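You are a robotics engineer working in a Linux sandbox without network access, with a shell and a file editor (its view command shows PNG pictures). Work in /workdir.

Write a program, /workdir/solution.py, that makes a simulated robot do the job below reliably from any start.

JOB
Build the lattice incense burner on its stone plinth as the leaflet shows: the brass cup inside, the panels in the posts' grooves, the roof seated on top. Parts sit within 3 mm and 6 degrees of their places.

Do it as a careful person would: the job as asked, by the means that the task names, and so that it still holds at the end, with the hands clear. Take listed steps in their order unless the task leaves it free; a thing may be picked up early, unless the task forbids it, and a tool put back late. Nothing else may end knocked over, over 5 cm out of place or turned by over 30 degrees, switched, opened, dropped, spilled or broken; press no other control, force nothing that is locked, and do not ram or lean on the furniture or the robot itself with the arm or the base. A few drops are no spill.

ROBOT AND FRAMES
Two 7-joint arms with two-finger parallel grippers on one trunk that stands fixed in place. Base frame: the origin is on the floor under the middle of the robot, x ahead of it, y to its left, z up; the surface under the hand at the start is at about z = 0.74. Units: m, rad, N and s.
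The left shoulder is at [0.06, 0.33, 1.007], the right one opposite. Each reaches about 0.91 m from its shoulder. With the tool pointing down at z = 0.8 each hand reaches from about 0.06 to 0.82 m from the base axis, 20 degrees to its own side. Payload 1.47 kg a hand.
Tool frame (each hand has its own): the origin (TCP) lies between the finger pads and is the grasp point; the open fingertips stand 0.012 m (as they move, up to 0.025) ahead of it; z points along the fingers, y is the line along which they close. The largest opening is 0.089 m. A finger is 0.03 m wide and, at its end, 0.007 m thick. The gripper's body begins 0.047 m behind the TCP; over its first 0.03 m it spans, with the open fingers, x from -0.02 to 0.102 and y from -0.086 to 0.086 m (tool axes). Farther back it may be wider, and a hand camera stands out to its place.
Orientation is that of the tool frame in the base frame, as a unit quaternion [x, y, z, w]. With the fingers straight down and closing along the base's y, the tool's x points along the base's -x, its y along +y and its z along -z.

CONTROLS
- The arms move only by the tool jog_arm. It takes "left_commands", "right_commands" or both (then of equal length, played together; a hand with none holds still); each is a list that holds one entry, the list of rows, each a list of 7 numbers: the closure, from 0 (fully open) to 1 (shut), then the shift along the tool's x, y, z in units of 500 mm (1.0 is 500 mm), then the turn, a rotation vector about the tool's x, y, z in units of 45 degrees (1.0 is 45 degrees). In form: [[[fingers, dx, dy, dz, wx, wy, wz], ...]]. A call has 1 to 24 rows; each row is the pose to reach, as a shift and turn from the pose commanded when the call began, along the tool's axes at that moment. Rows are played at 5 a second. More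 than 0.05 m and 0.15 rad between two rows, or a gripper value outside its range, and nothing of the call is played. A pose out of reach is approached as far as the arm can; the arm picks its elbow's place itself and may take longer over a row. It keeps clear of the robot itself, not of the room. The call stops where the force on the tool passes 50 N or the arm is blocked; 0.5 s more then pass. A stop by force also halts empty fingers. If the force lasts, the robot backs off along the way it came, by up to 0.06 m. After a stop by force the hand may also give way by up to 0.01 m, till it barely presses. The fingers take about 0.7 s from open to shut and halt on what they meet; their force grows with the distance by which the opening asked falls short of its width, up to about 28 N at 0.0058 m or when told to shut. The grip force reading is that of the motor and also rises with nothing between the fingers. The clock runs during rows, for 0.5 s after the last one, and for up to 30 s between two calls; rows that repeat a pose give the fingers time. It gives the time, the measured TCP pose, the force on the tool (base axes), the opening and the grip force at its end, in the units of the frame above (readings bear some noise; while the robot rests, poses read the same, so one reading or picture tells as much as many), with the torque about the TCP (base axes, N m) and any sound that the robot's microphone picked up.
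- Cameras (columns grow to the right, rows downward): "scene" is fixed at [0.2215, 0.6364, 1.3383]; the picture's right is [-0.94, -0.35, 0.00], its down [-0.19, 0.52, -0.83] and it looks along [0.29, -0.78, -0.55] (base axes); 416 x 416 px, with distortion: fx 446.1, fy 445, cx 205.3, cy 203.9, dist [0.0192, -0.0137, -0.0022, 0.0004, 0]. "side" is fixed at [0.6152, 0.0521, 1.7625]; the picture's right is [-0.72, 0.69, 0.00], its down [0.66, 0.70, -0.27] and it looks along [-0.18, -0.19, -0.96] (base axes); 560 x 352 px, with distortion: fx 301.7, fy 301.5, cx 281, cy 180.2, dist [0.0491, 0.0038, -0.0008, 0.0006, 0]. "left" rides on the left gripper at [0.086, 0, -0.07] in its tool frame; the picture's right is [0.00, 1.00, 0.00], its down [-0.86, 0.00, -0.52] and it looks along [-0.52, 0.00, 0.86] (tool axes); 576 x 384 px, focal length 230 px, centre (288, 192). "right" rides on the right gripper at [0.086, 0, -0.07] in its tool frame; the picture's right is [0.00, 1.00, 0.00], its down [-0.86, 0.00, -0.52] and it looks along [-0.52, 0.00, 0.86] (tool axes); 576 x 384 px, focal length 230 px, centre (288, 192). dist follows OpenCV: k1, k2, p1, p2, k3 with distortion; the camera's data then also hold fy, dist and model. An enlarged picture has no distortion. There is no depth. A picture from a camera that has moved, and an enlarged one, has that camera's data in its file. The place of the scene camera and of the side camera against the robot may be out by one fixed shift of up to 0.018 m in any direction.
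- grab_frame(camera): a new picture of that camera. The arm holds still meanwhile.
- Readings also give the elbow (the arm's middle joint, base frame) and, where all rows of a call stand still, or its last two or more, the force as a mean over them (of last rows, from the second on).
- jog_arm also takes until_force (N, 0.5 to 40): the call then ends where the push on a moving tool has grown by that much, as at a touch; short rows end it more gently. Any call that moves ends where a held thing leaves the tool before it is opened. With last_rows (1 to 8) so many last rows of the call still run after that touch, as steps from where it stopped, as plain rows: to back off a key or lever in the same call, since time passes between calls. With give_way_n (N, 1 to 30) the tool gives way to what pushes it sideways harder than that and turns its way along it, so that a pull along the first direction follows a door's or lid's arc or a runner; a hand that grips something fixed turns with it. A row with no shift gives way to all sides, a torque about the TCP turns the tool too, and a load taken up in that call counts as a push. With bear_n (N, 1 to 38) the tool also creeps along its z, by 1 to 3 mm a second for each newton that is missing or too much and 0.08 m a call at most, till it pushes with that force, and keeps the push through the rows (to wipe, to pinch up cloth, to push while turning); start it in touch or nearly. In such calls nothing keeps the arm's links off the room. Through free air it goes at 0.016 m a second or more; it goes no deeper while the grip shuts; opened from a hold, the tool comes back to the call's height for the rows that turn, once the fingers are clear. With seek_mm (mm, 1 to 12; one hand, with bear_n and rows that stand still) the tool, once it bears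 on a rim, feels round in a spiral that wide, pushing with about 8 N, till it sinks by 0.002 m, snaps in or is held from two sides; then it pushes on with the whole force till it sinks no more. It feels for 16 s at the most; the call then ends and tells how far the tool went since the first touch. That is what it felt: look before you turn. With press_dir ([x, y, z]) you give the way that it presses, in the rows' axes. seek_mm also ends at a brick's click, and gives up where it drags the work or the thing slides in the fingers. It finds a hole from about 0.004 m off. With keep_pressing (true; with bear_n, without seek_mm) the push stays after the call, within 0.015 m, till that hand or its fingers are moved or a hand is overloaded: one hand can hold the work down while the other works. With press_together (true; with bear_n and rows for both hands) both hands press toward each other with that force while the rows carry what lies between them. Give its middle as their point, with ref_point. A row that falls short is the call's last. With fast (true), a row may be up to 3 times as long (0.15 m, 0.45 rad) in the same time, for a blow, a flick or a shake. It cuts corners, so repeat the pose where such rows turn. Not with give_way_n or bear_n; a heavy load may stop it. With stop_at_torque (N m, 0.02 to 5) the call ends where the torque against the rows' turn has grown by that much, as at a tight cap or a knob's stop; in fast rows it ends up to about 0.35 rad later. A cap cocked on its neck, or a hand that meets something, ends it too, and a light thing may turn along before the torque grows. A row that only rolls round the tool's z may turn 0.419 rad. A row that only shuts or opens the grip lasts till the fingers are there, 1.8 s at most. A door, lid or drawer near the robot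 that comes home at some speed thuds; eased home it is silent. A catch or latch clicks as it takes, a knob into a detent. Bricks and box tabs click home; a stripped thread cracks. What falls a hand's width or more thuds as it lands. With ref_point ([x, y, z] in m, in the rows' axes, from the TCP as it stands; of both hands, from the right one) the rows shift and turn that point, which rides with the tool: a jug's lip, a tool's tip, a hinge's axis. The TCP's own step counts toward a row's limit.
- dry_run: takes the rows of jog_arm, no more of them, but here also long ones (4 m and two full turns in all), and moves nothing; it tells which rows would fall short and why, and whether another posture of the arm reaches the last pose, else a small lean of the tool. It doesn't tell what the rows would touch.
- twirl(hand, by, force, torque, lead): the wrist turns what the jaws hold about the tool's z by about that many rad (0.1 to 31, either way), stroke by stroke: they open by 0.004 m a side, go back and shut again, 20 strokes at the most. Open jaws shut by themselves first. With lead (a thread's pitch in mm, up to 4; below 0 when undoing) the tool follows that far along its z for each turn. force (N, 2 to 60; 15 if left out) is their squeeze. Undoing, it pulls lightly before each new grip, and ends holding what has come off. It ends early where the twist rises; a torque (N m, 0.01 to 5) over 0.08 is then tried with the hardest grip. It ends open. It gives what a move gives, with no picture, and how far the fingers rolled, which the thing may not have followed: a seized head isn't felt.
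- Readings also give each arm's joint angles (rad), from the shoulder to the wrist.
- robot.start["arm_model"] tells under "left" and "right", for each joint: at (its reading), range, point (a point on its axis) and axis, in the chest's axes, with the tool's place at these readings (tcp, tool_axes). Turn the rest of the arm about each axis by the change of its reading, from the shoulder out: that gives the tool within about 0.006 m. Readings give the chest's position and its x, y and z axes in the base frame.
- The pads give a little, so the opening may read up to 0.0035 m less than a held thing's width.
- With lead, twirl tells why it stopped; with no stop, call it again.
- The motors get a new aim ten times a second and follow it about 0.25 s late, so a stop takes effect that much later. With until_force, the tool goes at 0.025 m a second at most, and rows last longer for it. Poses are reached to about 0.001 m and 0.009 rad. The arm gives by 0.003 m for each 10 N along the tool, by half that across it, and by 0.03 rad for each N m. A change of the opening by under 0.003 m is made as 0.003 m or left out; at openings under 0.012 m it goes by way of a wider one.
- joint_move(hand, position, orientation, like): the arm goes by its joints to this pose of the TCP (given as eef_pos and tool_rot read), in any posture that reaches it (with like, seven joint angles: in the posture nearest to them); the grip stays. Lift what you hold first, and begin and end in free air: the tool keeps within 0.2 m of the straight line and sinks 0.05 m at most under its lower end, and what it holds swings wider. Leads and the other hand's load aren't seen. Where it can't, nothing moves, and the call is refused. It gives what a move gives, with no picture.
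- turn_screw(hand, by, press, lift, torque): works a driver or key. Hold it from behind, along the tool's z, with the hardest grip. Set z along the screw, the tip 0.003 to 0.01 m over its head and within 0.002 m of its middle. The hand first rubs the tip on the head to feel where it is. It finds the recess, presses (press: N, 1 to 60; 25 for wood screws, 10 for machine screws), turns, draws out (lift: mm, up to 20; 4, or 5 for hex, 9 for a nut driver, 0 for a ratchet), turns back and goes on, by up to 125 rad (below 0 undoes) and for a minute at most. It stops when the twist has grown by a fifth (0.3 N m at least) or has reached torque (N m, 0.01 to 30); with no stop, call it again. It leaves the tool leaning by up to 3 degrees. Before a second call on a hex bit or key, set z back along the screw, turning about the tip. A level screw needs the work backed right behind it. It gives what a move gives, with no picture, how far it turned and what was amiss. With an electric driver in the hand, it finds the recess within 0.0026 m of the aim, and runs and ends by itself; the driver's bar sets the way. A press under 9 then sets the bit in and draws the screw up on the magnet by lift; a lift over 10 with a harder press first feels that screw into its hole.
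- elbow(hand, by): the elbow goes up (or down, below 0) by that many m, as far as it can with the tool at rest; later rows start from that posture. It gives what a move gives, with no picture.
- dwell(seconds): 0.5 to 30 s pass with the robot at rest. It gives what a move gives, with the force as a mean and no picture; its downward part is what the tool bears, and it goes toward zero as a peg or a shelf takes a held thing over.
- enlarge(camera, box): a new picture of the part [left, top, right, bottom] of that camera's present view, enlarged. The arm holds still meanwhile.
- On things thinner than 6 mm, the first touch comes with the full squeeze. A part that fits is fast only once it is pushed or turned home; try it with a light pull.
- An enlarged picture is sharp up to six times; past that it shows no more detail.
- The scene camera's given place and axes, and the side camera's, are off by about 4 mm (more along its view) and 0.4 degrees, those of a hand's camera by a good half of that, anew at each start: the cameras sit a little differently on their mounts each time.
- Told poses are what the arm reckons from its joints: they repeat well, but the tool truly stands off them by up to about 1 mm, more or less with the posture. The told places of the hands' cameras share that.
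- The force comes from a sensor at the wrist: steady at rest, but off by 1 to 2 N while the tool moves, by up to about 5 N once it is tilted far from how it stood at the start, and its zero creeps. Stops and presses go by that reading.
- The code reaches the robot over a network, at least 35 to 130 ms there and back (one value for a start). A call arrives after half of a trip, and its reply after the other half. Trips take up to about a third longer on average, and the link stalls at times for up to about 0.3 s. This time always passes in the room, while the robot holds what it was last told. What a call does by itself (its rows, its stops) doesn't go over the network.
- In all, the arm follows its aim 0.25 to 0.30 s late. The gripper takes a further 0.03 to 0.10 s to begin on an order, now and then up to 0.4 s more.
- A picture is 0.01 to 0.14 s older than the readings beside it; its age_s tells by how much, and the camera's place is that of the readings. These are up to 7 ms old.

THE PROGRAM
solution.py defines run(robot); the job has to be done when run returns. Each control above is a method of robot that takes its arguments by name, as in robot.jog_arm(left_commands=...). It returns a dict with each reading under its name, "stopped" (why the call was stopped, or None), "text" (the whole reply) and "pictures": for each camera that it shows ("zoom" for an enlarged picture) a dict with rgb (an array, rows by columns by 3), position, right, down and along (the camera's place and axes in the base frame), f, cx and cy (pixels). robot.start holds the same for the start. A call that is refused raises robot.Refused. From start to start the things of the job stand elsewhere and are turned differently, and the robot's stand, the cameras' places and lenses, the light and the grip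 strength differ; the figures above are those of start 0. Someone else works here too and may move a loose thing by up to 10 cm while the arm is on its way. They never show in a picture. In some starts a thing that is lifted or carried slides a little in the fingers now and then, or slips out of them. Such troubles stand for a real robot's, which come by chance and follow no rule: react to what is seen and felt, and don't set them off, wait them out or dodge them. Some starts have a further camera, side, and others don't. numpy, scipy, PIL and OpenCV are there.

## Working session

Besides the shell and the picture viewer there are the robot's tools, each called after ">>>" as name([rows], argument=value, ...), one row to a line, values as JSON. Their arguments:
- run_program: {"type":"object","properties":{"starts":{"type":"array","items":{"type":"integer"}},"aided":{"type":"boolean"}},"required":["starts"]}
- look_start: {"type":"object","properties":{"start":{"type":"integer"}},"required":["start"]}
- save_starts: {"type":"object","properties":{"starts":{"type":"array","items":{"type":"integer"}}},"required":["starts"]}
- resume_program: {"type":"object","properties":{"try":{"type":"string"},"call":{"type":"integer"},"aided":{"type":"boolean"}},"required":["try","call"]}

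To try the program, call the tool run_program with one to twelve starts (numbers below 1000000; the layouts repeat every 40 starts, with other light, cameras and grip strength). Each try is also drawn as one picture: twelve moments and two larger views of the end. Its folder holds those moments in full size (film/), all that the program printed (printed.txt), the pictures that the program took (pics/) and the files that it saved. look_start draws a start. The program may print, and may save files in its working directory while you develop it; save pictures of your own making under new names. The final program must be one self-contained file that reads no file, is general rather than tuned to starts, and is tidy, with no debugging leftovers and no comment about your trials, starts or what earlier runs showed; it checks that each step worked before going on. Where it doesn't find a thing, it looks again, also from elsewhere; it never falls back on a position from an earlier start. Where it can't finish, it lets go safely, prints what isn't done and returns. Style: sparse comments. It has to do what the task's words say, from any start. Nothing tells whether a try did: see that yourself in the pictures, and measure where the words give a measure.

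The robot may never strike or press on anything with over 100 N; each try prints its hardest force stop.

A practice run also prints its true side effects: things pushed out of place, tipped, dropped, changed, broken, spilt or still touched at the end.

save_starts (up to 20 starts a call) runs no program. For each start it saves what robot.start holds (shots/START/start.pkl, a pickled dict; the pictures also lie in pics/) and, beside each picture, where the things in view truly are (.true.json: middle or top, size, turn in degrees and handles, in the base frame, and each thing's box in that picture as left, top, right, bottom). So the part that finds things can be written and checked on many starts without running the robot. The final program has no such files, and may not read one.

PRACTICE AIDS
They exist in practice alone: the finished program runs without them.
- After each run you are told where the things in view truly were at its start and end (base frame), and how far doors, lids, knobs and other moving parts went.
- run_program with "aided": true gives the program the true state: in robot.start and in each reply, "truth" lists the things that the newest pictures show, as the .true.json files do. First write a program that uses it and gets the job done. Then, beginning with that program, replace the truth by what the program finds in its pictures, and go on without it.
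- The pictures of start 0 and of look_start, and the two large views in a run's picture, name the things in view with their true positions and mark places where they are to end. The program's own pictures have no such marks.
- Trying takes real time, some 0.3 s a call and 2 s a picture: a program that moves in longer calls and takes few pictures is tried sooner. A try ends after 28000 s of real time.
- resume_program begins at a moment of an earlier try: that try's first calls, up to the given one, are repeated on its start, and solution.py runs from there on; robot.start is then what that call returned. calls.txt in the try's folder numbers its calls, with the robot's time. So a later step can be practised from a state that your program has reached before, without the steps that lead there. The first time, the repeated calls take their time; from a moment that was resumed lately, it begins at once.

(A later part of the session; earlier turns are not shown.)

```bash
cd /workdir; cat src/2_vision.py
```

```text
# ---------------------------------------------------------------- vision

def ridges(image):
    """Edge field: its angle is twice that of the edge's normal, its length goes to 1 with contrast."""
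    log = np.log(image + 25)
    gradient = cv2.Sobel(log, -1, 1, 0, scale=1 / 8) + 1j * cv2.Sobel(log, -1, 0, 1, scale=1 / 8)
    doubled = (gradient ** 2).sum(2)
    return (doubled / (np.abs(doubled) + 0.06 ** 2)).astype(np.complex64)


def sample(image, uv, border=cv2.BORDER_REPLICATE):
    uv = uv.astype(np.float32)
    return cv2.remap(image, uv[..., 0], uv[..., 1], cv2.INTER_LINEAR, borderMode=border)


class View:
    def __init__(self, picture, mount, opening, side):
        self.side, told = side, pose(picture['position'])
        told[:3, :3] = Rotation.from_matrix(np.array([picture[k] for k in ('right', 'down', 'along')]).T).as_matrix()
        self.tool = told @ inv(CAMERA)
        self.camera = told @ mount
        self.hand = hand(opening).at(self.tool)
        self.f, self.centre = picture['f'], np.array([picture['cx'], picture['cy']]) - 0.5
        self.image = cv2.GaussianBlur(picture['rgb'].astype(np.float32), (0, 0), 0.7)
        self.size = np.array(self.image.shape[1::-1])

    def project(self, points):
        local = apply(inv(self.camera), points)
        return self.centre + self.f * local[..., :2] / np.maximum(local[..., 2:], 0.01)

    def depth(self, points):
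        return (points - self.camera[:3, 3]) @ self.camera[:3, 2]

    def directions(self, points, tangents):
        uv = self.project(points)
        step = self.project(points + 0.1 * MM * tangents) - uv
        return uv, step / (norm(step, axis=-1, keepdims=True) + 1e-12)

    def pixel(self, points):
        """Metres per pixel at these points."""
        return np.median(np.abs(self.depth(points))) / self.f

    def sees(self, points, solids=Shape()):
        uv = self.project(points)
        seen = ((uv > 4) & (uv < self.size - 5)).all(1)
        seen[seen] = (self.hand + solids).entry(points[seen], self.camera[:3, 3]) > 1
        return seen

    def edges(self, points, tangents, reach):
        """The strongest edge within reach pixels of each point: place, normal and weight."""
        uv, along = self.directions(points, tangents)
        normal = along[:, ::-1] * [1, -1]
        steps = np.arange(-reach - 1, reach + 1.01, 0.5)
        profile = np.mean([sample(self.image, (uv + k * along)[:, None] + steps[:, None] * normal[:, None])
                           for k in (-1.5, 0, 1.5)], axis=0)
        slope, steps = norm(profile[:, 2:] - profile[:, :-2], axis=2), steps[1:-1]
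        peak = np.clip(slope.argmax(1), 1, len(steps) - 2)
        a, b, c = (slope[np.arange(len(uv)), peak + k] for k in (-1, 0, 1))
        found = (b >= a) & (b >= c)
        offset = steps[peak] + found * 0.25 * (a - c) / np.minimum(a - 2 * b + c, -1e-6)
        return uv + offset[:, None] * normal, normal, found * b ** 2 / (b ** 2 + 25)


def visible(views, shape, T, solids):
    placed = shape.at(T)
    masks = [(view, view.sees(placed.points, placed + solids)) for view in views]
    return [(view, shape.points[seen], shape.tangents[seen]) for view, seen in masks if seen.sum() > 5]


def matcher(views, shape, T, solids, pixel, most=400):
    """A measure of poses near T: how well the edges that are in sight match the pictures, -1 to 1."""
    parts = []
    for view, points, tangents in visible(views, shape, T, solids):
        scale = min(1.0, view.pixel(apply(T, points)) / pixel)
        field = ridges(cv2.resize(view.image, None, fx=scale, fy=scale, interpolation=cv2.INTER_AREA))
        stride = 1 + len(points) // most
        parts.append((view, points[::stride], tangents[::stride], scale, np.dstack([field.real, field.imag]), len(points)))

    def measure(poses):
        total = np.zeros(len(poses))
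        for view, points, tangents, scale, field, count in parts:
            uv, along = view.directions(apply(poses, points), tangents @ poses[:, :3, :3].swapaxes(1, 2))
            e, (u, v) = sample(field, (uv + 0.5) * scale - 0.5), np.moveaxis(along, 2, 0)
            total -= (e[..., 0] * (u * u - v * v) + e[..., 1] * 2 * u * v).mean(1) * count
        return total / max(sum(part[-1] for part in parts), 25)

    return lambda poses: np.concatenate([measure(poses[k:k + 2000]) for k in range(0, len(poses), 2000)])


def levers(offsets):
    """How far points move for each unit of the three shifts and the three turns."""
    return np.array([1, 1, 1] + [np.percentile(norm(np.delete(offsets, k, 1), axis=1), 80) for k in range(3)])


def search(views, shape, T, spans, solids=Shape(), frame=None, step=1.5 * MM):
    """The best pose on a grid round T; spans are three shifts and three turns in frame's axes."""
    frame = T if frame is None else frame
    counts = np.ceil(spans * levers(apply(inv(frame) @ T, shape.points)) / step).astype(int)
    grid = np.stack(np.meshgrid(*(np.linspace(-s, s, 1 + 2 * n) for s, n in zip(spans, counts))), -1).reshape(-1, 6)
    candidates = frame @ pose(grid[:, :3], grid[:, 3:]) @ inv(frame) @ T
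    return candidates[matcher(views, shape, T, solids, step * 0.6, 120)(candidates).argmax()]


def solve(residuals, weights, x, sigmas):
    """Robust least squares with a prior round zero; residuals are in units of their noise."""
    for _ in range(4):
        r = residuals(x)
        J = np.array([(residuals(x + 1e-6 * e) - r) / 1e-6 for e in np.eye(len(x))]).T
        w = weights / (1 + r ** 2)
        x = x - np.linalg.solve(J.T @ (J * w[:, None]) + np.diag(sigmas ** -2), J.T @ (w * r) + x / sigmas ** 2)
    return x


def fit(views, shape, T, sigmas, solids=Shape(), frame=None):
    """Refines T on the edges; sigmas say how far it may be off. Returns the pose and how well it matches."""
    frame = T if frame is None else frame
    sigmas, x = np.array(sigmas) + 1e-5, np.zeros(6)

    def moved(x):
        return frame @ pose(x[:3], x[3:]) @ inv(frame) @ T

    for reach in (1.8 * MM, 1.0 * MM, 0.6 * MM):
        now, found = moved(x), []
        for view, points, tangents in visible(views, shape, now, solids):
            pixel = view.pixel(apply(now, points))
            uv, normal, weight = view.edges(apply(now, points), tangents @ now[:3, :3].T, max(1.5, round(reach / pixel)))
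            # Errors are shared along an edge, so a picture counts as a few points only.
            found.append((view, points, max(0.5, 0.35 * reach / pixel), uv, normal, weight * min(1, 24 / len(points))))
        if not found:
            return T, 0.0

        def residuals(x):
            M = moved(x)
            return np.concatenate([((view.project(apply(M, points)) - uv) * normal).sum(1) / noise
                                   for view, points, noise, uv, normal, _ in found])

        x = solve(residuals, np.concatenate([f[-1] for f in found]), x, sigmas)
    return moved(x), matcher(views, shape, moved(x), solids, 0.6 * MM)(moved(x)[None])[0]


def sweep(views, shape, period, centre, radius, count=6):
    """Likely poses of a thing that stands on the table, from its level edges, best first."""
    cell, n = 1.5 * MM, 8 * int(radius / (6 * MM) + 1)
    corner = np.array(centre[:2]) - cell * (n - 2) / 2
    xy = corner + cell * (np.stack(np.meshgrid(np.arange(n), np.arange(n)), -1) - 0.5)
    level = (shape.tangents[:, 2] == 0) & (shape.points[:, 2] > 0.01) & (shape.entry(shape.points, UP * 100) > 1)
    heights = np.round(shape.points[:, 2] / MM + 0.25)
    layers = []
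    for z in np.unique(heights[level]):
        plane = np.dstack([xy, np.full((n, n), TABLE + z * MM)])
        total, weight = 0, 0
        for view in views:
            seen = view.sees(plane[4::8, 4::8].reshape(-1, 3)).reshape(n // 8, -1).astype(np.float32)
            seen = cv2.resize(cv2.erode(seen, None), (n // 2, n // 2))
            field = ridges(sample(view.image, view.project(plane)))
            total, weight = total + seen * field.reshape(n // 2, 2, -1, 2).mean((1, 3)), weight + seen
        layers.append((level & (heights == z), fft.fft2(total / np.maximum(weight, min(2, len(views))))))
    yaws = np.arange(0, period, 3.5 * MM / norm(shape.points[:, :2], axis=1).max())
    best, best_yaw = np.full((n // 2, n // 2), -np.inf), np.zeros((n // 2, n // 2))
    for yaw in yaws:
        turned, spectrum = shape.at(upright((0, 0, 0), yaw)), 0
        for chosen, field in layers:
            kernel = np.zeros_like(field)
            u, v = np.round(turned.points[chosen, :2] / (2 * cell)).astype(int).T % (n // 2)
            np.add.at(kernel, (v, u), -(turned.tangents[chosen, :2] @ [1, 1j]) ** 2)
            spectrum = spectrum + field * fft.fft2(kernel).conj()
        score = fft.ifft2(spectrum).real
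        best_yaw[score > best] = yaw
        best = np.maximum(best, score)
    poses = []
    for _ in range(count):
        v, u = np.unravel_index(best.argmax(), best.shape)
        poses.append(upright((*(corner + 2 * cell * np.array([u, v])), TABLE), best_yaw[v, u]))
        best[max(v - 8, 0):v + 9, max(u - 8, 0):u + 9] = -np.inf
    return poses


def colour(views, points):
    """Mean colour at these points, scaled to a sum of one."""
    seen = [sample(view.image, view.project(points[view.sees(points)])[None])[0] for view in views if view.sees(points).any()]
    mean = np.concatenate(seen).mean(0) + 1 if seen else np.ones(3)
    return mean / mean.sum()


def upturned(views, T, solids):
    """Whether the cup lies the other way round than T has it: its bottom is evenly shaded, its inside is not."""
    disc, votes = join(circle(radius, 0, 16) for radius in (4, 8, 12, 15.5)).points, 0
    ramp = np.c_[disc[:, :2], np.ones(len(disc))]
    for view, (z, mouth) in itertools.product(views, ((24 * MM, True), (0, False))):
        points, ray = apply(T, disc + z * UP), apply(inv(T), view.camera[:3, 3]) - z * UP
        if view.sees(points, CUP.at(T) + solids).all() and abs(ray[2]) > 0.3 * norm(ray):
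            shade = np.log(sample(view.image, view.project(points)[None])[0, :, 1] + 8)
            even = np.std(shade - ramp @ np.linalg.lstsq(ramp, shade, rcond=None)[0]) < 0.06
            votes += 1 if even == mouth else -1
    return votes > 0


def grain(views, margins, T, solids):
    """The wood's tone along the margins, without its slow changes; zero where they are out of sight."""
    points, total, weight = apply(T, margins.reshape(-1, 3)), 0, 0
    for view in views:
        uv = view.project(points).reshape(*margins.shape[:3], 2)
        across, along = uv[:, -1] - uv[:, 0], np.gradient(uv[:, 0], axis=1)
        seen = ndimage.minimum_filter1d(view.sees(points, solids).reshape(margins.shape[:3]).all(1), 7)
        area = seen * np.abs(across[..., 0] * along[..., 1] - across[..., 1] * along[..., 0])
        tone = (np.log(sample(view.image, uv.reshape(1, -1, 2))[0] + 8) @ [0.6, -0.5, -0.5]).reshape(margins.shape[:3]).mean(1)
        slow = ndimage.gaussian_filter1d(tone * seen, 12) / (ndimage.gaussian_filter1d(1.0 * seen, 12) + 1e-9)
        total, weight = total + np.clip(tone - slow, -0.04, 0.04) * area ** 2, weight + area ** 2
    return total / (weight + 1)


def likeness(a, b):
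    return (a * b).sum() / np.sqrt(((a * (b != 0)) ** 2).sum() * ((b * (a != 0)) ** 2).sum() + 1e-6)


class Colours:
    """The colours of things, learnt from pictures in which their places are known. The first thing is the table."""

    def __init__(self, views, things):
        layouts = [self.layout(view, things)[0] for view in views]
        self.casts = {side: np.median(np.concatenate([self.logs(view)[owner == 0] for view, owner in zip(views, layouts)
                                                      if view.side == side]), axis=0) for side in ('left', 'right')}
        counts = {thing.name: np.zeros((64, 64, 20)) for thing in things}
        for view, owner in zip(views, layouts):
            for k, thing in enumerate(things):
                inside = ndimage.binary_erosion(owner == k)
                # A part that has fallen may catch more light than it did standing.
                for gain, weight in ((1, 1), (1.5, 0.4), (2.2, 0.2))[:3 if thing.kind else 1]:
                    np.add.at(counts[thing.name], tuple(b[inside] for b in self.bins(view, gain)), weight)
        self.palettes = {name: ndimage.gaussian_filter(count / (count.sum() + 1), 1.8) for name, count in counts.items()}

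    @staticmethod
    def logs(view, gain=1):
        return np.log(np.minimum(view.image[::2, ::2] * gain, 255) + 8)

    def bins(self, view, gain=1):
        red, green, blue = np.moveaxis(self.logs(view, gain) - self.casts[view.side], 2, 0)
        scales = (25 * (red - green + 0.6), 63), (25 * (blue - green + 2), 63), (4 * (red + green + blue + 8) / 3, 19)
        return tuple(np.clip(value, 0, top).astype(int) for value, top in scales)

    @staticmethod
    def layout(view, things):
        """For every other pixel: which of the things it should show, if any, and at what depth."""
        rows, columns = view.image[::2, ::2].shape[:2]
        plane = (2 * np.dstack(np.indices((rows, columns))[::-1]).reshape(-1, 2) - view.centre) / view.f
        rays = apply(view.camera, np.c_[plane, np.ones(len(plane))])
        depths = [solid.entry(rays, view.camera[:3, 3]) for solid in [thing.placed() for thing in things] + [view.hand]]
        depths = np.reshape(depths + [np.full(len(rays), 9)], (-1, rows, columns))
        return depths.argmin(0), depths.min(0)

    def clue(self, views, things, name, hidden=0.0):
        """A measure of points, -1 to 1: how much more they look like the named thing than like what is known."""
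        maps = []
        for view in views:
            bins, (owner, depth) = self.bins(view), self.layout(view, things)
            own = self.palettes[name][bins]
            known = np.max([self.palettes[thing.name][bins] * ndimage.binary_dilation(owner == k, iterations=2)
                            for k, thing in enumerate(things)], axis=0)
            maps.append(np.dstack([(own - known) / (own + known + 2e-5), depth]).astype(np.float32))

        def measure(points):
            total = 0
            for view, layers in zip(views, maps):
                found = sample(layers, view.project(points) / 2, cv2.BORDER_CONSTANT)
                total = total + np.where(view.depth(points) < found[..., 1] + MM, found[..., 0], hidden)
            return total / len(views)

        return measure


def climb(measure, poses, shape, step, rounds, random):
    """Improves each pose by ever smaller random steps; returns them best first."""
    middle = shape.middle()
    for scale in np.geomspace(step, step / 8, rounds):
        steps = random.normal(size=(48, 6)) * random.integers(0, 2, (48, 6)) * scale / levers(shape.points - middle)
        steps[0] = 0
        candidates = poses[:, None] @ pose(middle) @ pose(steps[:, :3], steps[:, 3:]) @ pose(-middle)
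        values = measure(candidates.reshape(-1, 4, 4)).reshape(len(poses), -1)
        poses = candidates[np.arange(len(poses)), values.argmax(1)]
    return poses[np.argsort(-values.max(1))]


def find_pose(views, shape, clue, spot, solids, last):
    """The pose of a thing that lies anyhow near the spot, how well its edges match, and how well its colour does."""
    random, middle = np.random.default_rng(0), shape.middle()
    inside = apply(shape.frames, random.uniform(-1, 1, (60 // len(shape.frames), 3)) * shape.halves[:, None]).reshape(-1, 3)

    def filled(poses):
        return clue(apply(poses, inside)).mean(1)

    def fitted(T):
        T, match = fit(views, shape, T, (2 * MM,) * 3 + (0.05,) * 3, solids, T @ pose(middle))
        return T, match, filled(T[None])[0]

    def refined(T):
        edges = matcher(views, shape, T, solids, 1.2 * MM, 80)
        return fitted(climb(lambda poses: edges(poses) + filled(poses), T[None], shape, 4 * MM, 16, random)[0])

    def ranked(finds):
        return sorted(finds, key=lambda found: -found[1] - found[2] - 0.05 * found[0][2, 2])

    starts = [*sweep(views, shape, PI, spot, 0.14, 2), last]
    for attempt in range(4):
        anyhow = pose(spot + random.normal(0, 0.02, (4000, 3)), Rotation.random(4000, attempt).as_rotvec()) @ pose(-middle)
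        anyhow = climb(filled, anyhow[np.argsort(-filled(anyhow))[:24]], shape, 0.012, 20, random)
        finds = ranked(map(refined, [*anyhow[:12], *starts]))
        best = ranked(finds[:1] + [refined(found[0]) for found in finds[:4]])[0]
        if best[1] > 0.55 and best[2] > 0:
            break
        starts, spot = best[:1], apply(best[0], middle)
    turns = np.r_[np.eye(3), -np.eye(3), 2 * np.eye(3)] * PI / 2
    return ranked([best] + [fitted(best[0] @ pose(middle, turn) @ pose(-middle)) for turn in turns])[0]
```

```bash
cd /workdir; cat src/3_arm.py
```

```text
# ---------------------------------------------------------------- arms

class Trouble(Exception):
    """A step did not work; the message says which."""


def pointing(p, heading, tilt):
    """Tool pose with the camera toward heading and the fingers tilted that way from straight down."""
    return upright(p, heading) @ pose(turn=(0, -tilt, 0)) @ np.diag([1.0, -1, -1, 1])


def heading_of(T):
    return np.arctan2(T[0, 1], -T[1, 1])


class Arm:
    STRETCH = 0.64
    TWIST = 2.5
    POSTURE = [-1.4, 0.5, 0.8, 1.9, -0.3, 1.2, -0.5]

    def __init__(self, robot, side):
        self.robot, self.side, self.sign = robot, side, 1 if side == 'left' else -1
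        self.shoulder = np.array(robot.start['chest position']) + [0.06, 0.33 * self.sign, 0]
        self.rest = pointing((0.48, 0.62 * self.sign, 1.08), 0, 0.3)
        self.mount, self.calibrated, self.unwound, self.closure = np.eye(4), False, False, 0.0
        self.read(robot.start)
        self.aim, self.settled = self.tool, 1

    def call(self, control, **arguments):
        try:
            return getattr(self.robot, control)(**arguments)
        except self.robot.Refused as refusal:
            raise Trouble(f'{control} was refused: {refusal}') from None

    def read(self, reply):
        self.tool = pose(reply[self.side + '_eef_pos'], Rotation.from_quat(reply[self.side + '_tool_rot']).as_rotvec())
        self.opening = reply[self.side + '_opening']
        self.joints = reply[self.side + '_joint angles']

    def bearing(self, p):
        return np.arctan2(*(p - self.shoulder)[1::-1])

    def twist(self, T):
        return wrap(heading_of(T) - self.bearing(T[:3, 3]))

    def stretch(self, T):
        """Distance from the shoulder to the wrist's middle."""
        d = T[:3, 3] - 0.247 * T[:3, 2] - self.shoulder
        along = d @ T[:3, 2]
        return np.hypot(along, norm(d - along * T[:3, 2]) - 0.076)

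    def strain(self, T, lift=0.0):
        """How awkward it is to be at T and up to lift above it."""
        tilt, slope = np.arctan2(T[2, 0], -T[2, 2]), T[2, 1]
        if not -0.75 < tilt < 1.1 or abs(slope) > 0.93:
            return np.inf
        stretch, twist = max(self.stretch(T), self.stretch(raised(T, lift))), self.twist(T)
        if stretch > self.STRETCH or abs(twist) > self.TWIST:
            return np.inf
        return 0.04 * twist ** 2 + 4 * max(0, stretch - 0.6, 0.36 - stretch) + (stretch + abs(tilt - 0.1) + tilt ** 2 + slope ** 2) / 2

    def within_reach(self, T):
        inward = upright((0, 0, 0), self.bearing(T[:3, 3]))[:3, 0] * -0.005
        for _ in range(40):
            if self.stretch(T) <= self.STRETCH:
                break
            T = pose(inward) @ T
        return T

    def over(self, point, distance, tilt=0.5, heading=None):
        """Tool pose that has the camera look at the point."""
        T = pointing(point, self.bearing(point) if heading is None else heading, tilt)
        return self.within_reach(T @ pose(-CAMERA[:3, 3] - distance * CAMERA[:3, 2]))

    def way(self, start, goal, step):
        """Poses from start to goal; the hand turns the way that its last joint allows."""
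        twist = self.twist(start)
        if abs(twist) > self.TWIST + 0.1 and twist * self.sign * self.joints[6] < 0:
            twist -= 2 * PI * np.sign(twist)
        first, last = self.bearing(start[:3, 3]) + twist, self.bearing(goal[:3, 3]) + self.twist(goal)
        a, b = upright((0, 0, 0), -first) @ start, upright((0, 0, 0), -last) @ goal
        lean, shift = turn_of(b @ inv(a)), goal[:3, 3] - start[:3, 3]
        count = int(max(norm(shift) / step, (abs(last - first) + norm(lean)) / min(0.14, 5 * step))) + 1
        poses = [upright((0, 0, 0), first + s * (last - first)) @ pose(turn=s * lean) @ a for s in np.arange(1, count + 1) / count]
        for k, T in enumerate(poses):
            T[:3, 3] = start[:3, 3] + (k + 1) / count * shift
        return poses

    def commands(self, poses):
        steps = inv(self.aim) @ np.array(poses)
        rows = [[self.closure, *(T[:3, 3] / 0.5).tolist(), *(turn_of(T) / (PI / 4)).tolist()] for T in steps]
        return {self.side + '_commands': [rows]}

    def can_follow(self, route):
        """Whether the joints, as they stand, let the tool pass through all these poses."""
        poses = []
        for a, b in zip([self.aim, *route], route):
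            leg = self.way(a, b, 0.1)
            poses += leg[::-1 - (len(leg) - 1) // (24 // len(route))][::-1]
        return 'short' not in self.call('dry_run', **self.commands(poses))['text']

    def wound(self):
        return self.joints[5] < 0 or abs(self.joints[4]) > 2

    def unwind(self):
        """Goes to the rest pose in the posture that leaves every joint room."""
        turn = Rotation.from_matrix(self.rest[:3, :3]).as_quat()
        with suppress(Trouble):
            self.read(self.call('joint_move', hand=self.side, position=self.rest[:3, 3].tolist(), orientation=turn.tolist(), like=self.POSTURE))
        self.aim, self.settled, self.unwound = self.tool, 1, True

    def play(self, poses, **options):
        """Plays the poses as rows. Returns why it stopped early, or None."""
        for k in range(0, len(poses), 24):
            reply = self.call('jog_arm', **self.commands(poses[k:k + 24]), **options)
            self.read(reply)
            self.aim, self.unwound = poses[k:k + 24][-1], False
            if reply['stopped']:
                self.aim, self.settled = self.tool, 1
                return reply['stopped']
        return None

    def move(self, goal, step=0.04, touch=None):
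        """Moves in a line; with touch (N) it returns whether it met something."""
        poses = self.way(self.aim, goal, step)
        if touch:
            return bool(self.play(poses, until_force=touch))
        stopped = self.play(poses + poses[-1:])
        if stopped:
            raise Trouble(f'the {self.side} arm {stopped}')
        # Rows count from the commanded pose, which can't be read: it is averaged from the measured ones.
        error = inv(self.aim) @ self.tool
        if norm(error[:3, 3]) > 0.015 or norm(turn_of(error)) > 0.1:
            self.aim, self.settled = self.tool, 1
            raise Trouble(f'the {self.side} arm fell short')
        self.settled = 1 if norm(error[:3, 3]) > 3 * MM else min(self.settled + 1, 4)
        self.aim = self.aim @ pose(error[:3, 3] / self.settled, turn_of(error) / self.settled)
        return False

    def grip(self, opening):
        closure = float(np.clip(1 - opening / OPEN, 0, 1))
        if closure != self.closure:
            self.closure = closure
            self.play([self.aim] * 3)

    def look(self, points=None, margin=0.012):
        """A picture, enlarged to the points and a margin round them."""
        if points is None:
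            picture = self.call('grab_frame', camera=self.side)['pictures'][self.side]
        else:
            local = apply(inv(self.tool @ CAMERA), points)
            depth = np.maximum(local[:, 2:], 0.02)
            low, high = (230 * (local[:, :2] - margin) / depth).min(0), (230 * (local[:, :2] + margin) / depth).max(0)
            size = np.array([3, 2]) * int(np.clip(((high - low) / [3, 2]).max(), 32, 190))
            corner = np.clip([288, 192] + (low + high - size) / 2, 0, [576, 384] - size).astype(int)
            picture = self.call('enlarge', camera=self.side, box=[*corner.tolist(), *(corner + size).tolist()])['pictures']['zoom']
        view = View(picture, self.mount, self.opening, self.side)
        self.tool = view.tool
        return view

    def calibrate(self):
        """Finds how the camera truly sits, from the outlines of the open fingers."""
        views = [self.look(apply(self.tool, [(0, 0.047 * s, 0)]), 0.02) for s in (-1, 1)]
        x = np.zeros(7)

        def offsets(view, edges, x):
            view.camera = CAMERA @ pose(x[:3], x[3:6])
            return view.project(edges.points)

        for reach in (50, 25, 10, 5, 3, 3):
            found = []
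            for view, edges in zip(views, FINGER_EDGES):
                outward = offsets(view, edges, x) - view.project(np.array([(0.005, np.sign(edges.points[0, 1]) * 0.047, 0)]))
                uv, normal, weight = view.edges(edges.points, edges.tangents, reach)
                found.append((view, edges, uv, normal, np.sign((outward * normal).sum(1)), weight))

            def residuals(x):
                return np.concatenate([(((offsets(view, edges, x) - uv) * normal).sum(1) + x[6] * side) / (0.15 * reach)
                                       for view, edges, uv, normal, side, _ in found])

            x = solve(residuals, np.concatenate([f[-1] for f in found]), x, np.array([9 * MM] * 3 + [0.011] * 3 + [1.5]))
        self.calibrated = np.median(np.abs(residuals(x))) < 1.2
        if self.calibrated:
            self.mount = pose(x[:3], x[3:6])
```

```bash
cd /workdir; sed -n 1,400p src/4_task.py
```

```text
# ---------------------------------------------------------------- the parts

# The tool's pose on the part, the part's width there, the opening on the way in, how much is
# against this grip, and how far short of its seat the part has to be let go.
Grip = namedtuple('Grip', 'T width gape cost short')
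Plan = namedtuple('Plan', 'arm grip goal')


def grips(sides, width, gape, spots, cost=0.0, short=0, frame=pose()):
    """Grips from so many sides; a spot is the tool's tilt and its fingertips' x and z in the frame. Lengths in mm."""
    tools = [frame @ pointing((x * MM, 0, z * MM), 0, tilt) @ pose(-fingertip(width * MM) * UP) for tilt, x, z in spots]
    return [Grip(side @ T, width * MM, gape * MM, cost, short * MM) for side in spins(pose(), sides) for T in tools]


def from_above(z):
    return [(t, 24 * np.sin(t), z + 17 * abs(np.sin(t))) for t in (-0.45, -0.3, -0.15, 0, *np.arange(0.1, 0.85, 0.07))]


def slantwise(x, *zs):
    """Spots for a part that lies flat: the pads' lowest corner reaches x past its middle plane."""
    return [(s * t, s * (x - 15.5 * abs(np.cos(t))), z - 15.5 * np.sin(t))
            for s in (-1, 1) for t in (*np.arange(0.5, 1.25, 0.1), PI / 2) for z in zs]


def all_round(*zs):
    return [(t, 6 * np.sin(t), z - 6 * np.cos(t)) for t in np.arange(-3, 3.2, 0.2) for z in zs]


class Kind:
    """A kind of part. It fits its seats in so many turns and looks the same after each of its flips.
    It must rise by lift to come free, is set in by depth, and is felt to catch at the force touch.
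    Its spare grips serve only to bring it to one of its rests on the table."""

    def __init__(self, name, shape, seats, turns, lift, depth, touch, grips, spare, rests, faces=4, flips=(), margins=None):
        self.name, self.shape, self.seats, self.turns, self.lift, self.depth = name, shape, seats, turns, lift * MM, depth * MM
        self.touch, self.grips, self.margins, self.round = touch, grips, margins, shape is CUP
        self.middle = shape.middle()
        self.flips = [pose(self.middle, turn) @ pose(-self.middle) for turn in [(0, 0, 0), *flips]]
        self.spare = [grip._replace(T=flip @ grip.T) for flip in self.flips for grip in (*grips, *spare)]
        self.rests = [[grounded(shape, T @ pose(-self.middle)) for T in spins(pose(turn=turn), faces if any(turn) else 1)]
                      for turn in rests]


def grounded(shape, T):
    return raised(T, TABLE - shape.at(T).hull()[:, 2].min())


STANDING, FLAT = (0, 0, 0), (PI / 2, 0, 0)
BY_EDGES = [grip for short in (20, 30, 45)
            for grip in grips(2, 73, 88.8, slantwise(1.8, 74), 2 + short / 100, short, pose(turn=UP * PI / 2))]
BY_MARGIN = [grip for x, z, short in ((0, 64, 0), (-21, 64, 35), (21, 64, 35))
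             for grip in grips(2, 5, 16, [(t, x + 6 * np.sin(t), z) for t in np.arange(-0.7, 1.15, 0.15)], 1 + short / 30, short)]
BY_SIDES = (grips(2, 5, 16, [(s * t, -s * 18, z) for s in (-1, 1) for t in np.arange(0.5, 1.6, 0.15) for z in range(44, 70, 8)], 3)
            + grips(2, 73, 88.8, slantwise(1.8, 62, 50), 3, frame=pose(turn=UP * PI / 2))
            + grips(2, 83, 88.8, slantwise(1.8, 14, 26), 4, frame=pose(41.5 * MM * UP, (PI / 2, 0, 0)) @ pose(turn=(0, PI / 2, 0))))
BY_RIM = [grip for turn, reach in ((0, 48.5), (PI / 4, 67)) for s in (-1, 1)
          for grip in grips(4, 13, 29, [(0, 0, reach)], 0.5 + turn, 0, upright(6.5 * MM * UP, turn) @ pose(turn=(s * PI / 2, 0, 0)))]
KINDS = cup, post, panel, roof = (
    Kind('cup', CUP, [CUP_SEAT], turns=12, lift=15, depth=6, touch=6, grips=grips(12, 40, 62, from_above(8)),
         spare=grips(12, 40, 56, all_round(5, 19), 0.5), rests=(STANDING, FLAT)),
    Kind('post', POST, POST_SEATS, turns=1, lift=22, depth=18, touch=6, grips=grips(4, 20, 42, from_above(66)),
         spare=grips(4, 20, 32, slantwise(8, 93, 77, 62), 0.5) + grips(4, 20, 27, slantwise(-2, 93, 77, 62), 1.2),
         rests=(STANDING, FLAT), flips=[np.array([1, 1, 0]) * PI / 2 ** 0.5], margins=strips(4, 10, (5.5, 6.5, 7.5), 102)),
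    Kind('panel', PANEL, PANEL_SEATS, turns=2, lift=28, depth=84, touch=3,
         grips=grips(2, 5, 22, from_above(38)) + grips(2, 5, 22, from_above(46), 0.1) + BY_MARGIN + BY_EDGES,
         spare=BY_SIDES, rests=(FLAT, STANDING, (0, PI / 2, 0)), faces=2,
         flips=[(PI, 0, 0)], margins=strips(2, 2.5, (27, 29, 31, 33), 83)),
    Kind('roof', ROOF, [ROOF_SEAT], turns=4, lift=15, depth=6, touch=6, grips=grips(8, 24, 52, from_above(30)),
         spare=BY_RIM, rests=(STANDING, (0.62, 0, 0))))

RACKS = (('post holder', POST_HOLDER, post, POST_SLOTS, block(10, 10, 0, 102) + prism(rectangle(10, 10), 102, 1.5)),
         ('panel holder', PANEL_HOLDER, panel, PANEL_SLOTS, PANEL))


class Thing:
    """Something on the table. A part's base is the holder or the plinth that it stands in."""

    def __init__(self, name, shape, T, kind=None, base=None):
        self.name, self.shape, self.T, self.kind, self.base = name, shape, T, kind, base
        self.seat, self.grain, self.tries, self.tried, self.places = None, None, 0, [], []

    def placed(self):
        return self.shape.at(self.T)

    def middle(self):
        return apply(self.T, self.shape.middle())


# ---------------------------------------------------------------- the job

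class Builder:
    def __init__(self, robot):
        self.arms = [Arm(robot, 'left'), Arm(robot, 'right')]
        self.table = Thing('table', TABLETOP, pose(TABLE * UP))
        self.things, self.parts, self.stations = [], [], []
        self.plinth = self.at_first = self.area = None
        self.arm = self.part = self.grip = self.held = None

    # ---- what stands where

    def known(self, *without):
        return [t for t in self.things if t not in without and not (t is self.part and self.held is not None)]

    def world(self, *without):
        return join(t.placed() for t in self.known(*without)).solid()

    def obstacles(self, *without):
        return self.world(*without) + TABLETOP.at(raised(self.table.T, -1.5 * MM))

    def members(self, base):
        return [part for part in self.parts if part.base is base]

    def loaded(self, base):
        """The base with the parts that stand in it, in its own frame."""
        return base.shape + join(part.shape.at(inv(base.T) @ part.T) for part in self.members(base))

    def shift(self, base, T):
        for part in self.members(base):
            part.T = T @ inv(base.T) @ part.T
        base.T = T

    def best_of(self, views, shape, period, centre, radius, test=lambda T: True):
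        fits = []
        for T in sweep(views, shape, period, centre, radius):
            if test(T):
                T = search(views, shape, T, (3 * MM, 3 * MM, 0, 0, 0, 0.03 * (period > 0.1)))
                fits.append(fit(views, shape, T, (3 * MM, 3 * MM, 0, 0, 0, 0.05 * (period > 0.1))))
        return max(fits, key=lambda f: f[1], default=(None, 0.0))

    def find_free(self, views, kind, centre):
        """The cup or the roof, standing on the table."""
        def coloured(T):
            red, green, blue = colour(views, apply(T, circle(*((16, 22) if kind is cup else (5, 50)), 12).points))
            return min(red, green) > 1.25 * blue if kind is cup else red > 1.8 * green

        T, match = self.best_of(views, kind.shape, 0.01 if kind.round else PI / 2, centre, 0.54, coloured)
        return T if match > 0.45 else None

    def overview(self, stations):
        views = []
        for arm, T in stations:
            if not arm.calibrated:
                self.travel(arm, pointing(T[:3, 3], 0, 0.8), OPEN)
                arm.calibrate()
            self.travel(arm, T, OPEN)
            views.append(arm.look())
        return views

    def survey(self):
        views = []
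        for x, ys in ((0.60, (0.44, 0.25, 0.06)), (0.46, (0.58, 0.35, 0.12))):
            stations = [(arm, pointing((x, y * arm.sign, 1.06), 0, 0.42)) for arm in self.arms for y in ys]
            views, self.stations = views + self.overview(stations), self.stations + stations
            plinth, match = self.best_of(views, PLINTH, PI / 2, (0.55, 0), 0.42)
            if match < 0.45:
                continue
            free = [self.find_free(views, kind, plinth[:3, 3]) for kind in (cup, roof)]
            racks = [self.best_of(views, holder + join(shape.at(s) for s in slots), PI, plinth[:3, 3], 0.48)
                     for _, holder, _, slots, shape in RACKS]
            if all(T is not None for T in free) and min(match for _, match in racks) > 0.3:
                break
        else:
            raise Trouble('the kit was not found')
        self.plinth = Thing('plinth', PLINTH, upright(plinth[:3, 3], wrap(yaw_of(plinth), PI / 2)))
        self.parts = [Thing(kind.name, kind.shape, T, kind) for kind, T in zip((cup, roof), free)]
        self.things = [self.plinth]
        for (name, holder, kind, slots, _), (T, _) in zip(RACKS, racks):
            self.things.append(Thing(name, holder, T))
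            self.parts += [Thing(kind.name, kind.shape, T @ slot, kind, self.things[-1]) for slot in slots]
        self.things += self.parts
        hull = self.world().hull()[:, :2]
        self.area = hull.min(0), hull.max(0)
        T = search(views, LEAFLET, pose(plinth[:3, 3] + [0.18, 0, 0]), (0.1, 0.25, 0, 0, 0, 0.2), self.world(), step=8 * MM)
        self.things.append(Thing('leaflet', LEAFLET, search(views, LEAFLET, T, (0.008, 0.012, 0, 0, 0, 0.03), self.world())))
        self.at_first = views, [Thing(t.name, t.shape, t.T, t.kind) for t in (self.table, *self.things)]

    def locate(self, views, part, turns=1):
        """Measures a part that is about where it was last seen, in the best of so many turns."""
        solids, frame = self.world(part), pose(part.middle())
        turn, fits = 0.08 * (not part.kind.round or lean_of(part.T) > 0.3), []
        for T in spins(part.T, turns):
            T = search(views, part.shape, T, (6 * MM, 6 * MM, 0, 0, 0, turn), solids, frame, MM)
            fits.append(fit(views, part.shape, T, (3 * MM, 3 * MM, 0.2 * MM, 0.004, 0.004, turn), solids, frame))
        T, match = max(fits, key=lambda f: f[1] + 0.04 * (f is fits[0]))
        if match < 0.4:
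            raise Trouble(f'the {part.name} is not where it was')
        part.T = T

    def ring(self, points, margin):
        """Close pictures of the points from all the sides that the nearer hand can get to."""
        spot = (np.min(points, axis=0) + np.max(points, axis=0)) / 2
        arm, views = self.nearest(spot), []
        for turn, tilt in ((0, 1.05), (-1.8, -0.1), (0, 0.5), (0, -0.1), (1.8, -0.1)):
            T = arm.over(spot, 0.32, tilt, arm.bearing(spot) + turn)
            self.make_room(arm, T)
            if self.room(T, OPEN, self.obstacles()) > 0.02 and self.able(arm, [T]):
                self.travel(arm, T, OPEN)
                views.append(arm.look(points, margin))
        return views

    def study(self, holder):
        """Reads how each part stands in the holder, and the grain by which to tell its top should it fall."""
        parts = self.members(holder)
        views = self.ring(join(part.placed() for part in parts).points, 0.012)
        for part in parts:
            with suppress(Trouble):
                self.locate(views, part, 4 if part.kind is post else 1)
                part.grain = grain(views, part.kind.margins, part.T, self.world())

    def way_up(self, views, part, T):
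        """Of the poses with the same outline as T, the one in which the grain is as it was."""
        def odds(T):
            if part.grain is None:
                return T[:3, 2] @ part.T[:3, 2]
            solids = self.world(part) + part.shape.at(T)
            return likeness(grain(views, part.kind.margins, T, solids), part.grain) + 0.1 * T[:3, 2] @ part.T[:3, 2]

        return max((S for flip in part.kind.flips for S in spins(T @ flip, part.kind.turns)), key=odds)

    def measure_plinth(self, arm):
        burner = self.loaded(self.plinth)
        for tilt, distance in ((0.5, 0.26), (0.7, 0.3), (0.35, 0.3)):
            self.travel(arm, arm.over(apply(self.plinth.T, 2 * burner.middle()), distance, tilt), OPEN)
            if not arm.calibrated:
                arm.calibrate()
            views, solids = [arm.look(burner.at(self.plinth.T).points)], self.world(self.plinth, *self.members(self.plinth))
            T = search(views, burner, self.plinth.T, (6 * MM, 6 * MM, 0, 0, 0, 0.04), solids)
            T, match = fit(views, burner, T, (3 * MM, 3 * MM, 3 * MM, 0, 0, 0.05), solids)
            if match > 0.45:
                self.shift(self.plinth, T)
                if arm.calibrated:
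                    return

    def fault(self, part):
        """How far a part is off its seat, as a share of what is allowed."""
        off, middle = inv(self.plinth.T @ part.seat) @ part.T, part.kind.middle
        turn = 0 if part.kind.round else wrap(yaw_of(off), 2 * PI / part.kind.turns)
        return max(norm(apply(off, middle) - middle) / (3 * MM), np.hypot(lean_of(off), turn) / np.radians(6))

    def check_seat(self, views, part, rise):
        """Measures a part in its seat or up to rise above it. Returns whether it sits well."""
        solids, seat = self.world(part), self.plinth.T @ part.seat
        play, lean = {cup: (1.5 * MM, 0.02), post: (0.3 * MM, 0.015), panel: (0.5 * MM, 0.015), roof: (2 * MM, 0.03)}[part.kind]
        sigmas = (play, play, 0.4 * MM, lean, lean, 0 if part.kind.round else 0.03)
        part.T, match = fit(views, part.shape, seat, sigmas, solids)
        if rise:
            high = search(views, part.shape, raised(seat, rise / 2), (play, play, rise / 2, 0, 0, 0), solids, step=MM)
            high, better = fit(views, part.shape, high, sigmas, solids)
            if better > match + 0.08:
                part.T, match = high, better
        return match > 0.35 and self.fault(part) < 0.9

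    def inspect(self, arm, newest):
        """Looks at the burner, twice if in doubt; a part that sits badly counts as loose again."""
        doubted = [newest] if newest.kind is roof else self.members(self.plinth)
        for tilt in (0.5, 0.7):
            self.travel(arm, arm.over(apply(self.plinth.T, (0, 0, 0.1)), 0.24, tilt), OPEN)
            views = [arm.look(self.loaded(self.plinth).at(self.plinth.T).points)]
            self.shift(self.plinth, fit(views, PLINTH, self.plinth.T, (2 * MM, 2 * MM, MM, 0, 0, 0.01), self.world(self.plinth))[0])
            views += self.side_views(arm)
            doubted = [part for part in doubted if not self.check_seat(views, part, (self.grip.short + 8 * MM) * (part is newest))]
            if not doubted:
                return
        for part in doubted:
            part.base = None

    # ---- looking for what has moved

    @cached_property
    def colours(self):
        views, (table, *things) = self.at_first
        patch = box(*np.transpose(self.area) / MM, (-50, 0))
        return Colours(views, [Thing(table.name, patch, table.T), *things])

    def follow(self, views, base):
        """Finds the plinth or a holder anew, if it no longer stands where it did."""
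        shape, solids = self.loaded(base), self.world(base, *self.members(base))
        _, stayed = fit(views, shape, base.T, (MM, MM, 0, 0, 0, 0.01), solids)
        turned = upright((0, 0, 0), yaw_of(base.T) - PI / 4)
        T, moved = self.best_of(views, shape.at(turned), PI / 2, base.T[:3, 3], 0.28)
        if moved > max(0.3, stayed + 0.1):
            self.shift(base, T @ turned)

    def spots(self, views, part):
        """Where the part's colour has turned up since the first look, likeliest first."""
        low, high = self.area
        axes = [np.arange(a, b, 6 * MM) for a, b in zip((*(low - 0.15), TABLE + 3 * MM), (*(high + 0.15), TABLE + 0.16))]
        grid = np.stack(np.meshgrid(*axes), -1)
        now, then = (self.colours.clue(*seen, part.name)(grid.reshape(len(grid), -1, 3)).reshape(grid.shape[:3])
                     for seen in ((views, [self.table, *self.known(part)]), self.at_first))
        heat = ndimage.gaussian_filter(np.maximum(now - ndimage.maximum_filter(np.maximum(then, 0), 3), 0), 1.5)
        for _ in range(3):
            spot = grid.reshape(-1, 3)[heat.argmax()]
            heat[norm(grid - spot, axis=3) < 0.07] = 0
            yield spot

    def examine(self, part, spot):
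        """Looks closely at the spot. Returns whether the part is there."""
        views = self.ring([spot], 0.04 + norm(np.ptp(part.shape.points, axis=0)) / 2)
        if len(views) < 2:
            return False
        clue = self.colours.clue(views, [self.table, *self.known(part)], part.name, -0.3)
        T, match, filled = find_pose(views, part.shape, clue, spot, self.world(part), part.T)
        if match < 0.45 or filled < max(-0.05, 0.65 - match):
            return False
        if part.kind is cup and upturned(views, T, self.world(part)):
            T = T @ pose(2 * cup.middle, (PI, 0, 0))
        if part.kind in (post, panel):
            T = self.way_up(views, part, T)
        part.T = self.settled(part, T)
        return True

    def seek(self, part, shift):
        """Looks over the whole table, from places shifted by so much, for a part that fell or was moved."""
        for arm in self.arms:
            self.park(arm)
        views = self.overview([(arm, pose(shift) @ T) for arm, T in self.stations])
        for base in self.things[:3]:
            self.follow(views, base)
        part.base = None
        if not any(self.examine(part, spot) for spot in itertools.chain(self.spots(views, part), [part.middle()])):
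            raise Trouble(f'the {part.name} was not found again')
        self.measure_plinth(self.nearest(self.plinth.T[:3, 3]))

    @staticmethod
    def settled(part, T):
        """The pose made level and put on the table where it nearly is so."""
        middle = part.kind.middle
        if part.kind.round:
            T = T @ pose(turn=np.arctan2(T[2, 1], T[2, 0]) * UP)
        axis = max(np.r_[T[:3, :3].T, -T[:3, :3].T], key=lambda a: a[2])
        if axis[2] > np.cos(0.05):
            T = pose(apply(T, middle), np.cross(axis, UP)) @ pose(-apply(T, middle)) @ T
        low = grounded(part.shape, T)
        return low if T[2, 3] - low[2, 3] < 3 * MM else T

    # ---- moving about

    def other(self, arm):
        return self.arms[arm is self.arms[0]]

    def nearest(self, point):
        return min(self.arms, key=lambda arm: norm(point - arm.shoulder))

    def room(self, T, opening, obstacles):
        """Distance from the hand at T, and from what it holds, to the obstacles."""
        body = hand(opening) + HOUSING + (self.part.shape.at(self.held).solid() if self.held is not None else Shape())
        return body.at(T).gap(obstacles)

    def make_room(self, arm, goal):
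        """Sends the other arm to rest, unless it watches from where it is not in the way."""
        other = self.other(arm)
        watching = self.plinth and norm(other.aim - self.lookout(other)) < 0.03
        apart = watching and arm.sign * (goal[1, 3] - self.plinth.T[1, 3]) > -0.06 and self.clear_of(other.aim, goal)
        if not apart and norm(other.aim - other.rest) > 0.05:
            self.go(other, other.rest)

    @staticmethod
    def clear_of(one, other):
        """Whether two hands at these poses are well apart."""
        return min(norm(apply(one, -a * UP) - apply(other, -b * UP)) for a in (0, 0.25) for b in (0, 0.25)) > 0.2

    def travel(self, arm, goal, opening=None):
        self.make_room(arm, goal)
        self.go(arm, goal, opening)

    def go(self, arm, goal, opening=None):
        """Goes to the goal over whatever is in the way."""
        obstacles, width = self.obstacles(), arm.opening if opening is None else opening
        wide = 0.02 if self.held is None else 0.027
        at_goal = self.room(goal, width, obstacles)
        tight = min(wide, 0.9 * self.room(arm.aim, arm.opening, obstacles), 0.9 * at_goal)
        for z in np.arange(min(arm.aim[2, 3], goal[2, 3], 1.1), 1.12, 0.01):
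            route = [arm.aim] + [arm.within_reach(raised(T, max(0, z - T[2, 3]))) for T in (arm.aim, goal)] + [goal]
            if all(self.room(T, width, obstacles) > (tight if min(norm(T - arm.aim), norm(T - goal)) < 0.02 else wide)
                   for T in arm.way(route[1], route[2], 0.015)):
                break
        for a, b in zip(route, route[1:]):
            guarded = b is goal and at_goal < 0.025
            if norm(b - a) > 1e-4 and arm.move(b, 0.04 if self.held is None else 0.03, 8 if guarded else None):
                arm.move(a)
                raise Trouble(f'the {arm.side} hand met something')
            if opening is not None:
                arm.grip(opening)

    def park(self, arm):
        """Lifts an empty hand well clear and takes it to its rest, in the roomy posture."""
        try:
            arm.move(arm.within_reach(raised(arm.aim, max(0, 1.0 - arm.aim[2, 3]))))
            self.go(arm, arm.rest, OPEN)
        except Trouble:
            if arm.tool[2, 3] < 0.95:
                raise
        arm.unwind()

    def able(self, arm, route):
        """Whether the arm's joints allow the route, if need be after a change of its posture."""
        if not arm.unwound and (arm.wound() or not arm.can_follow(route)):
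```

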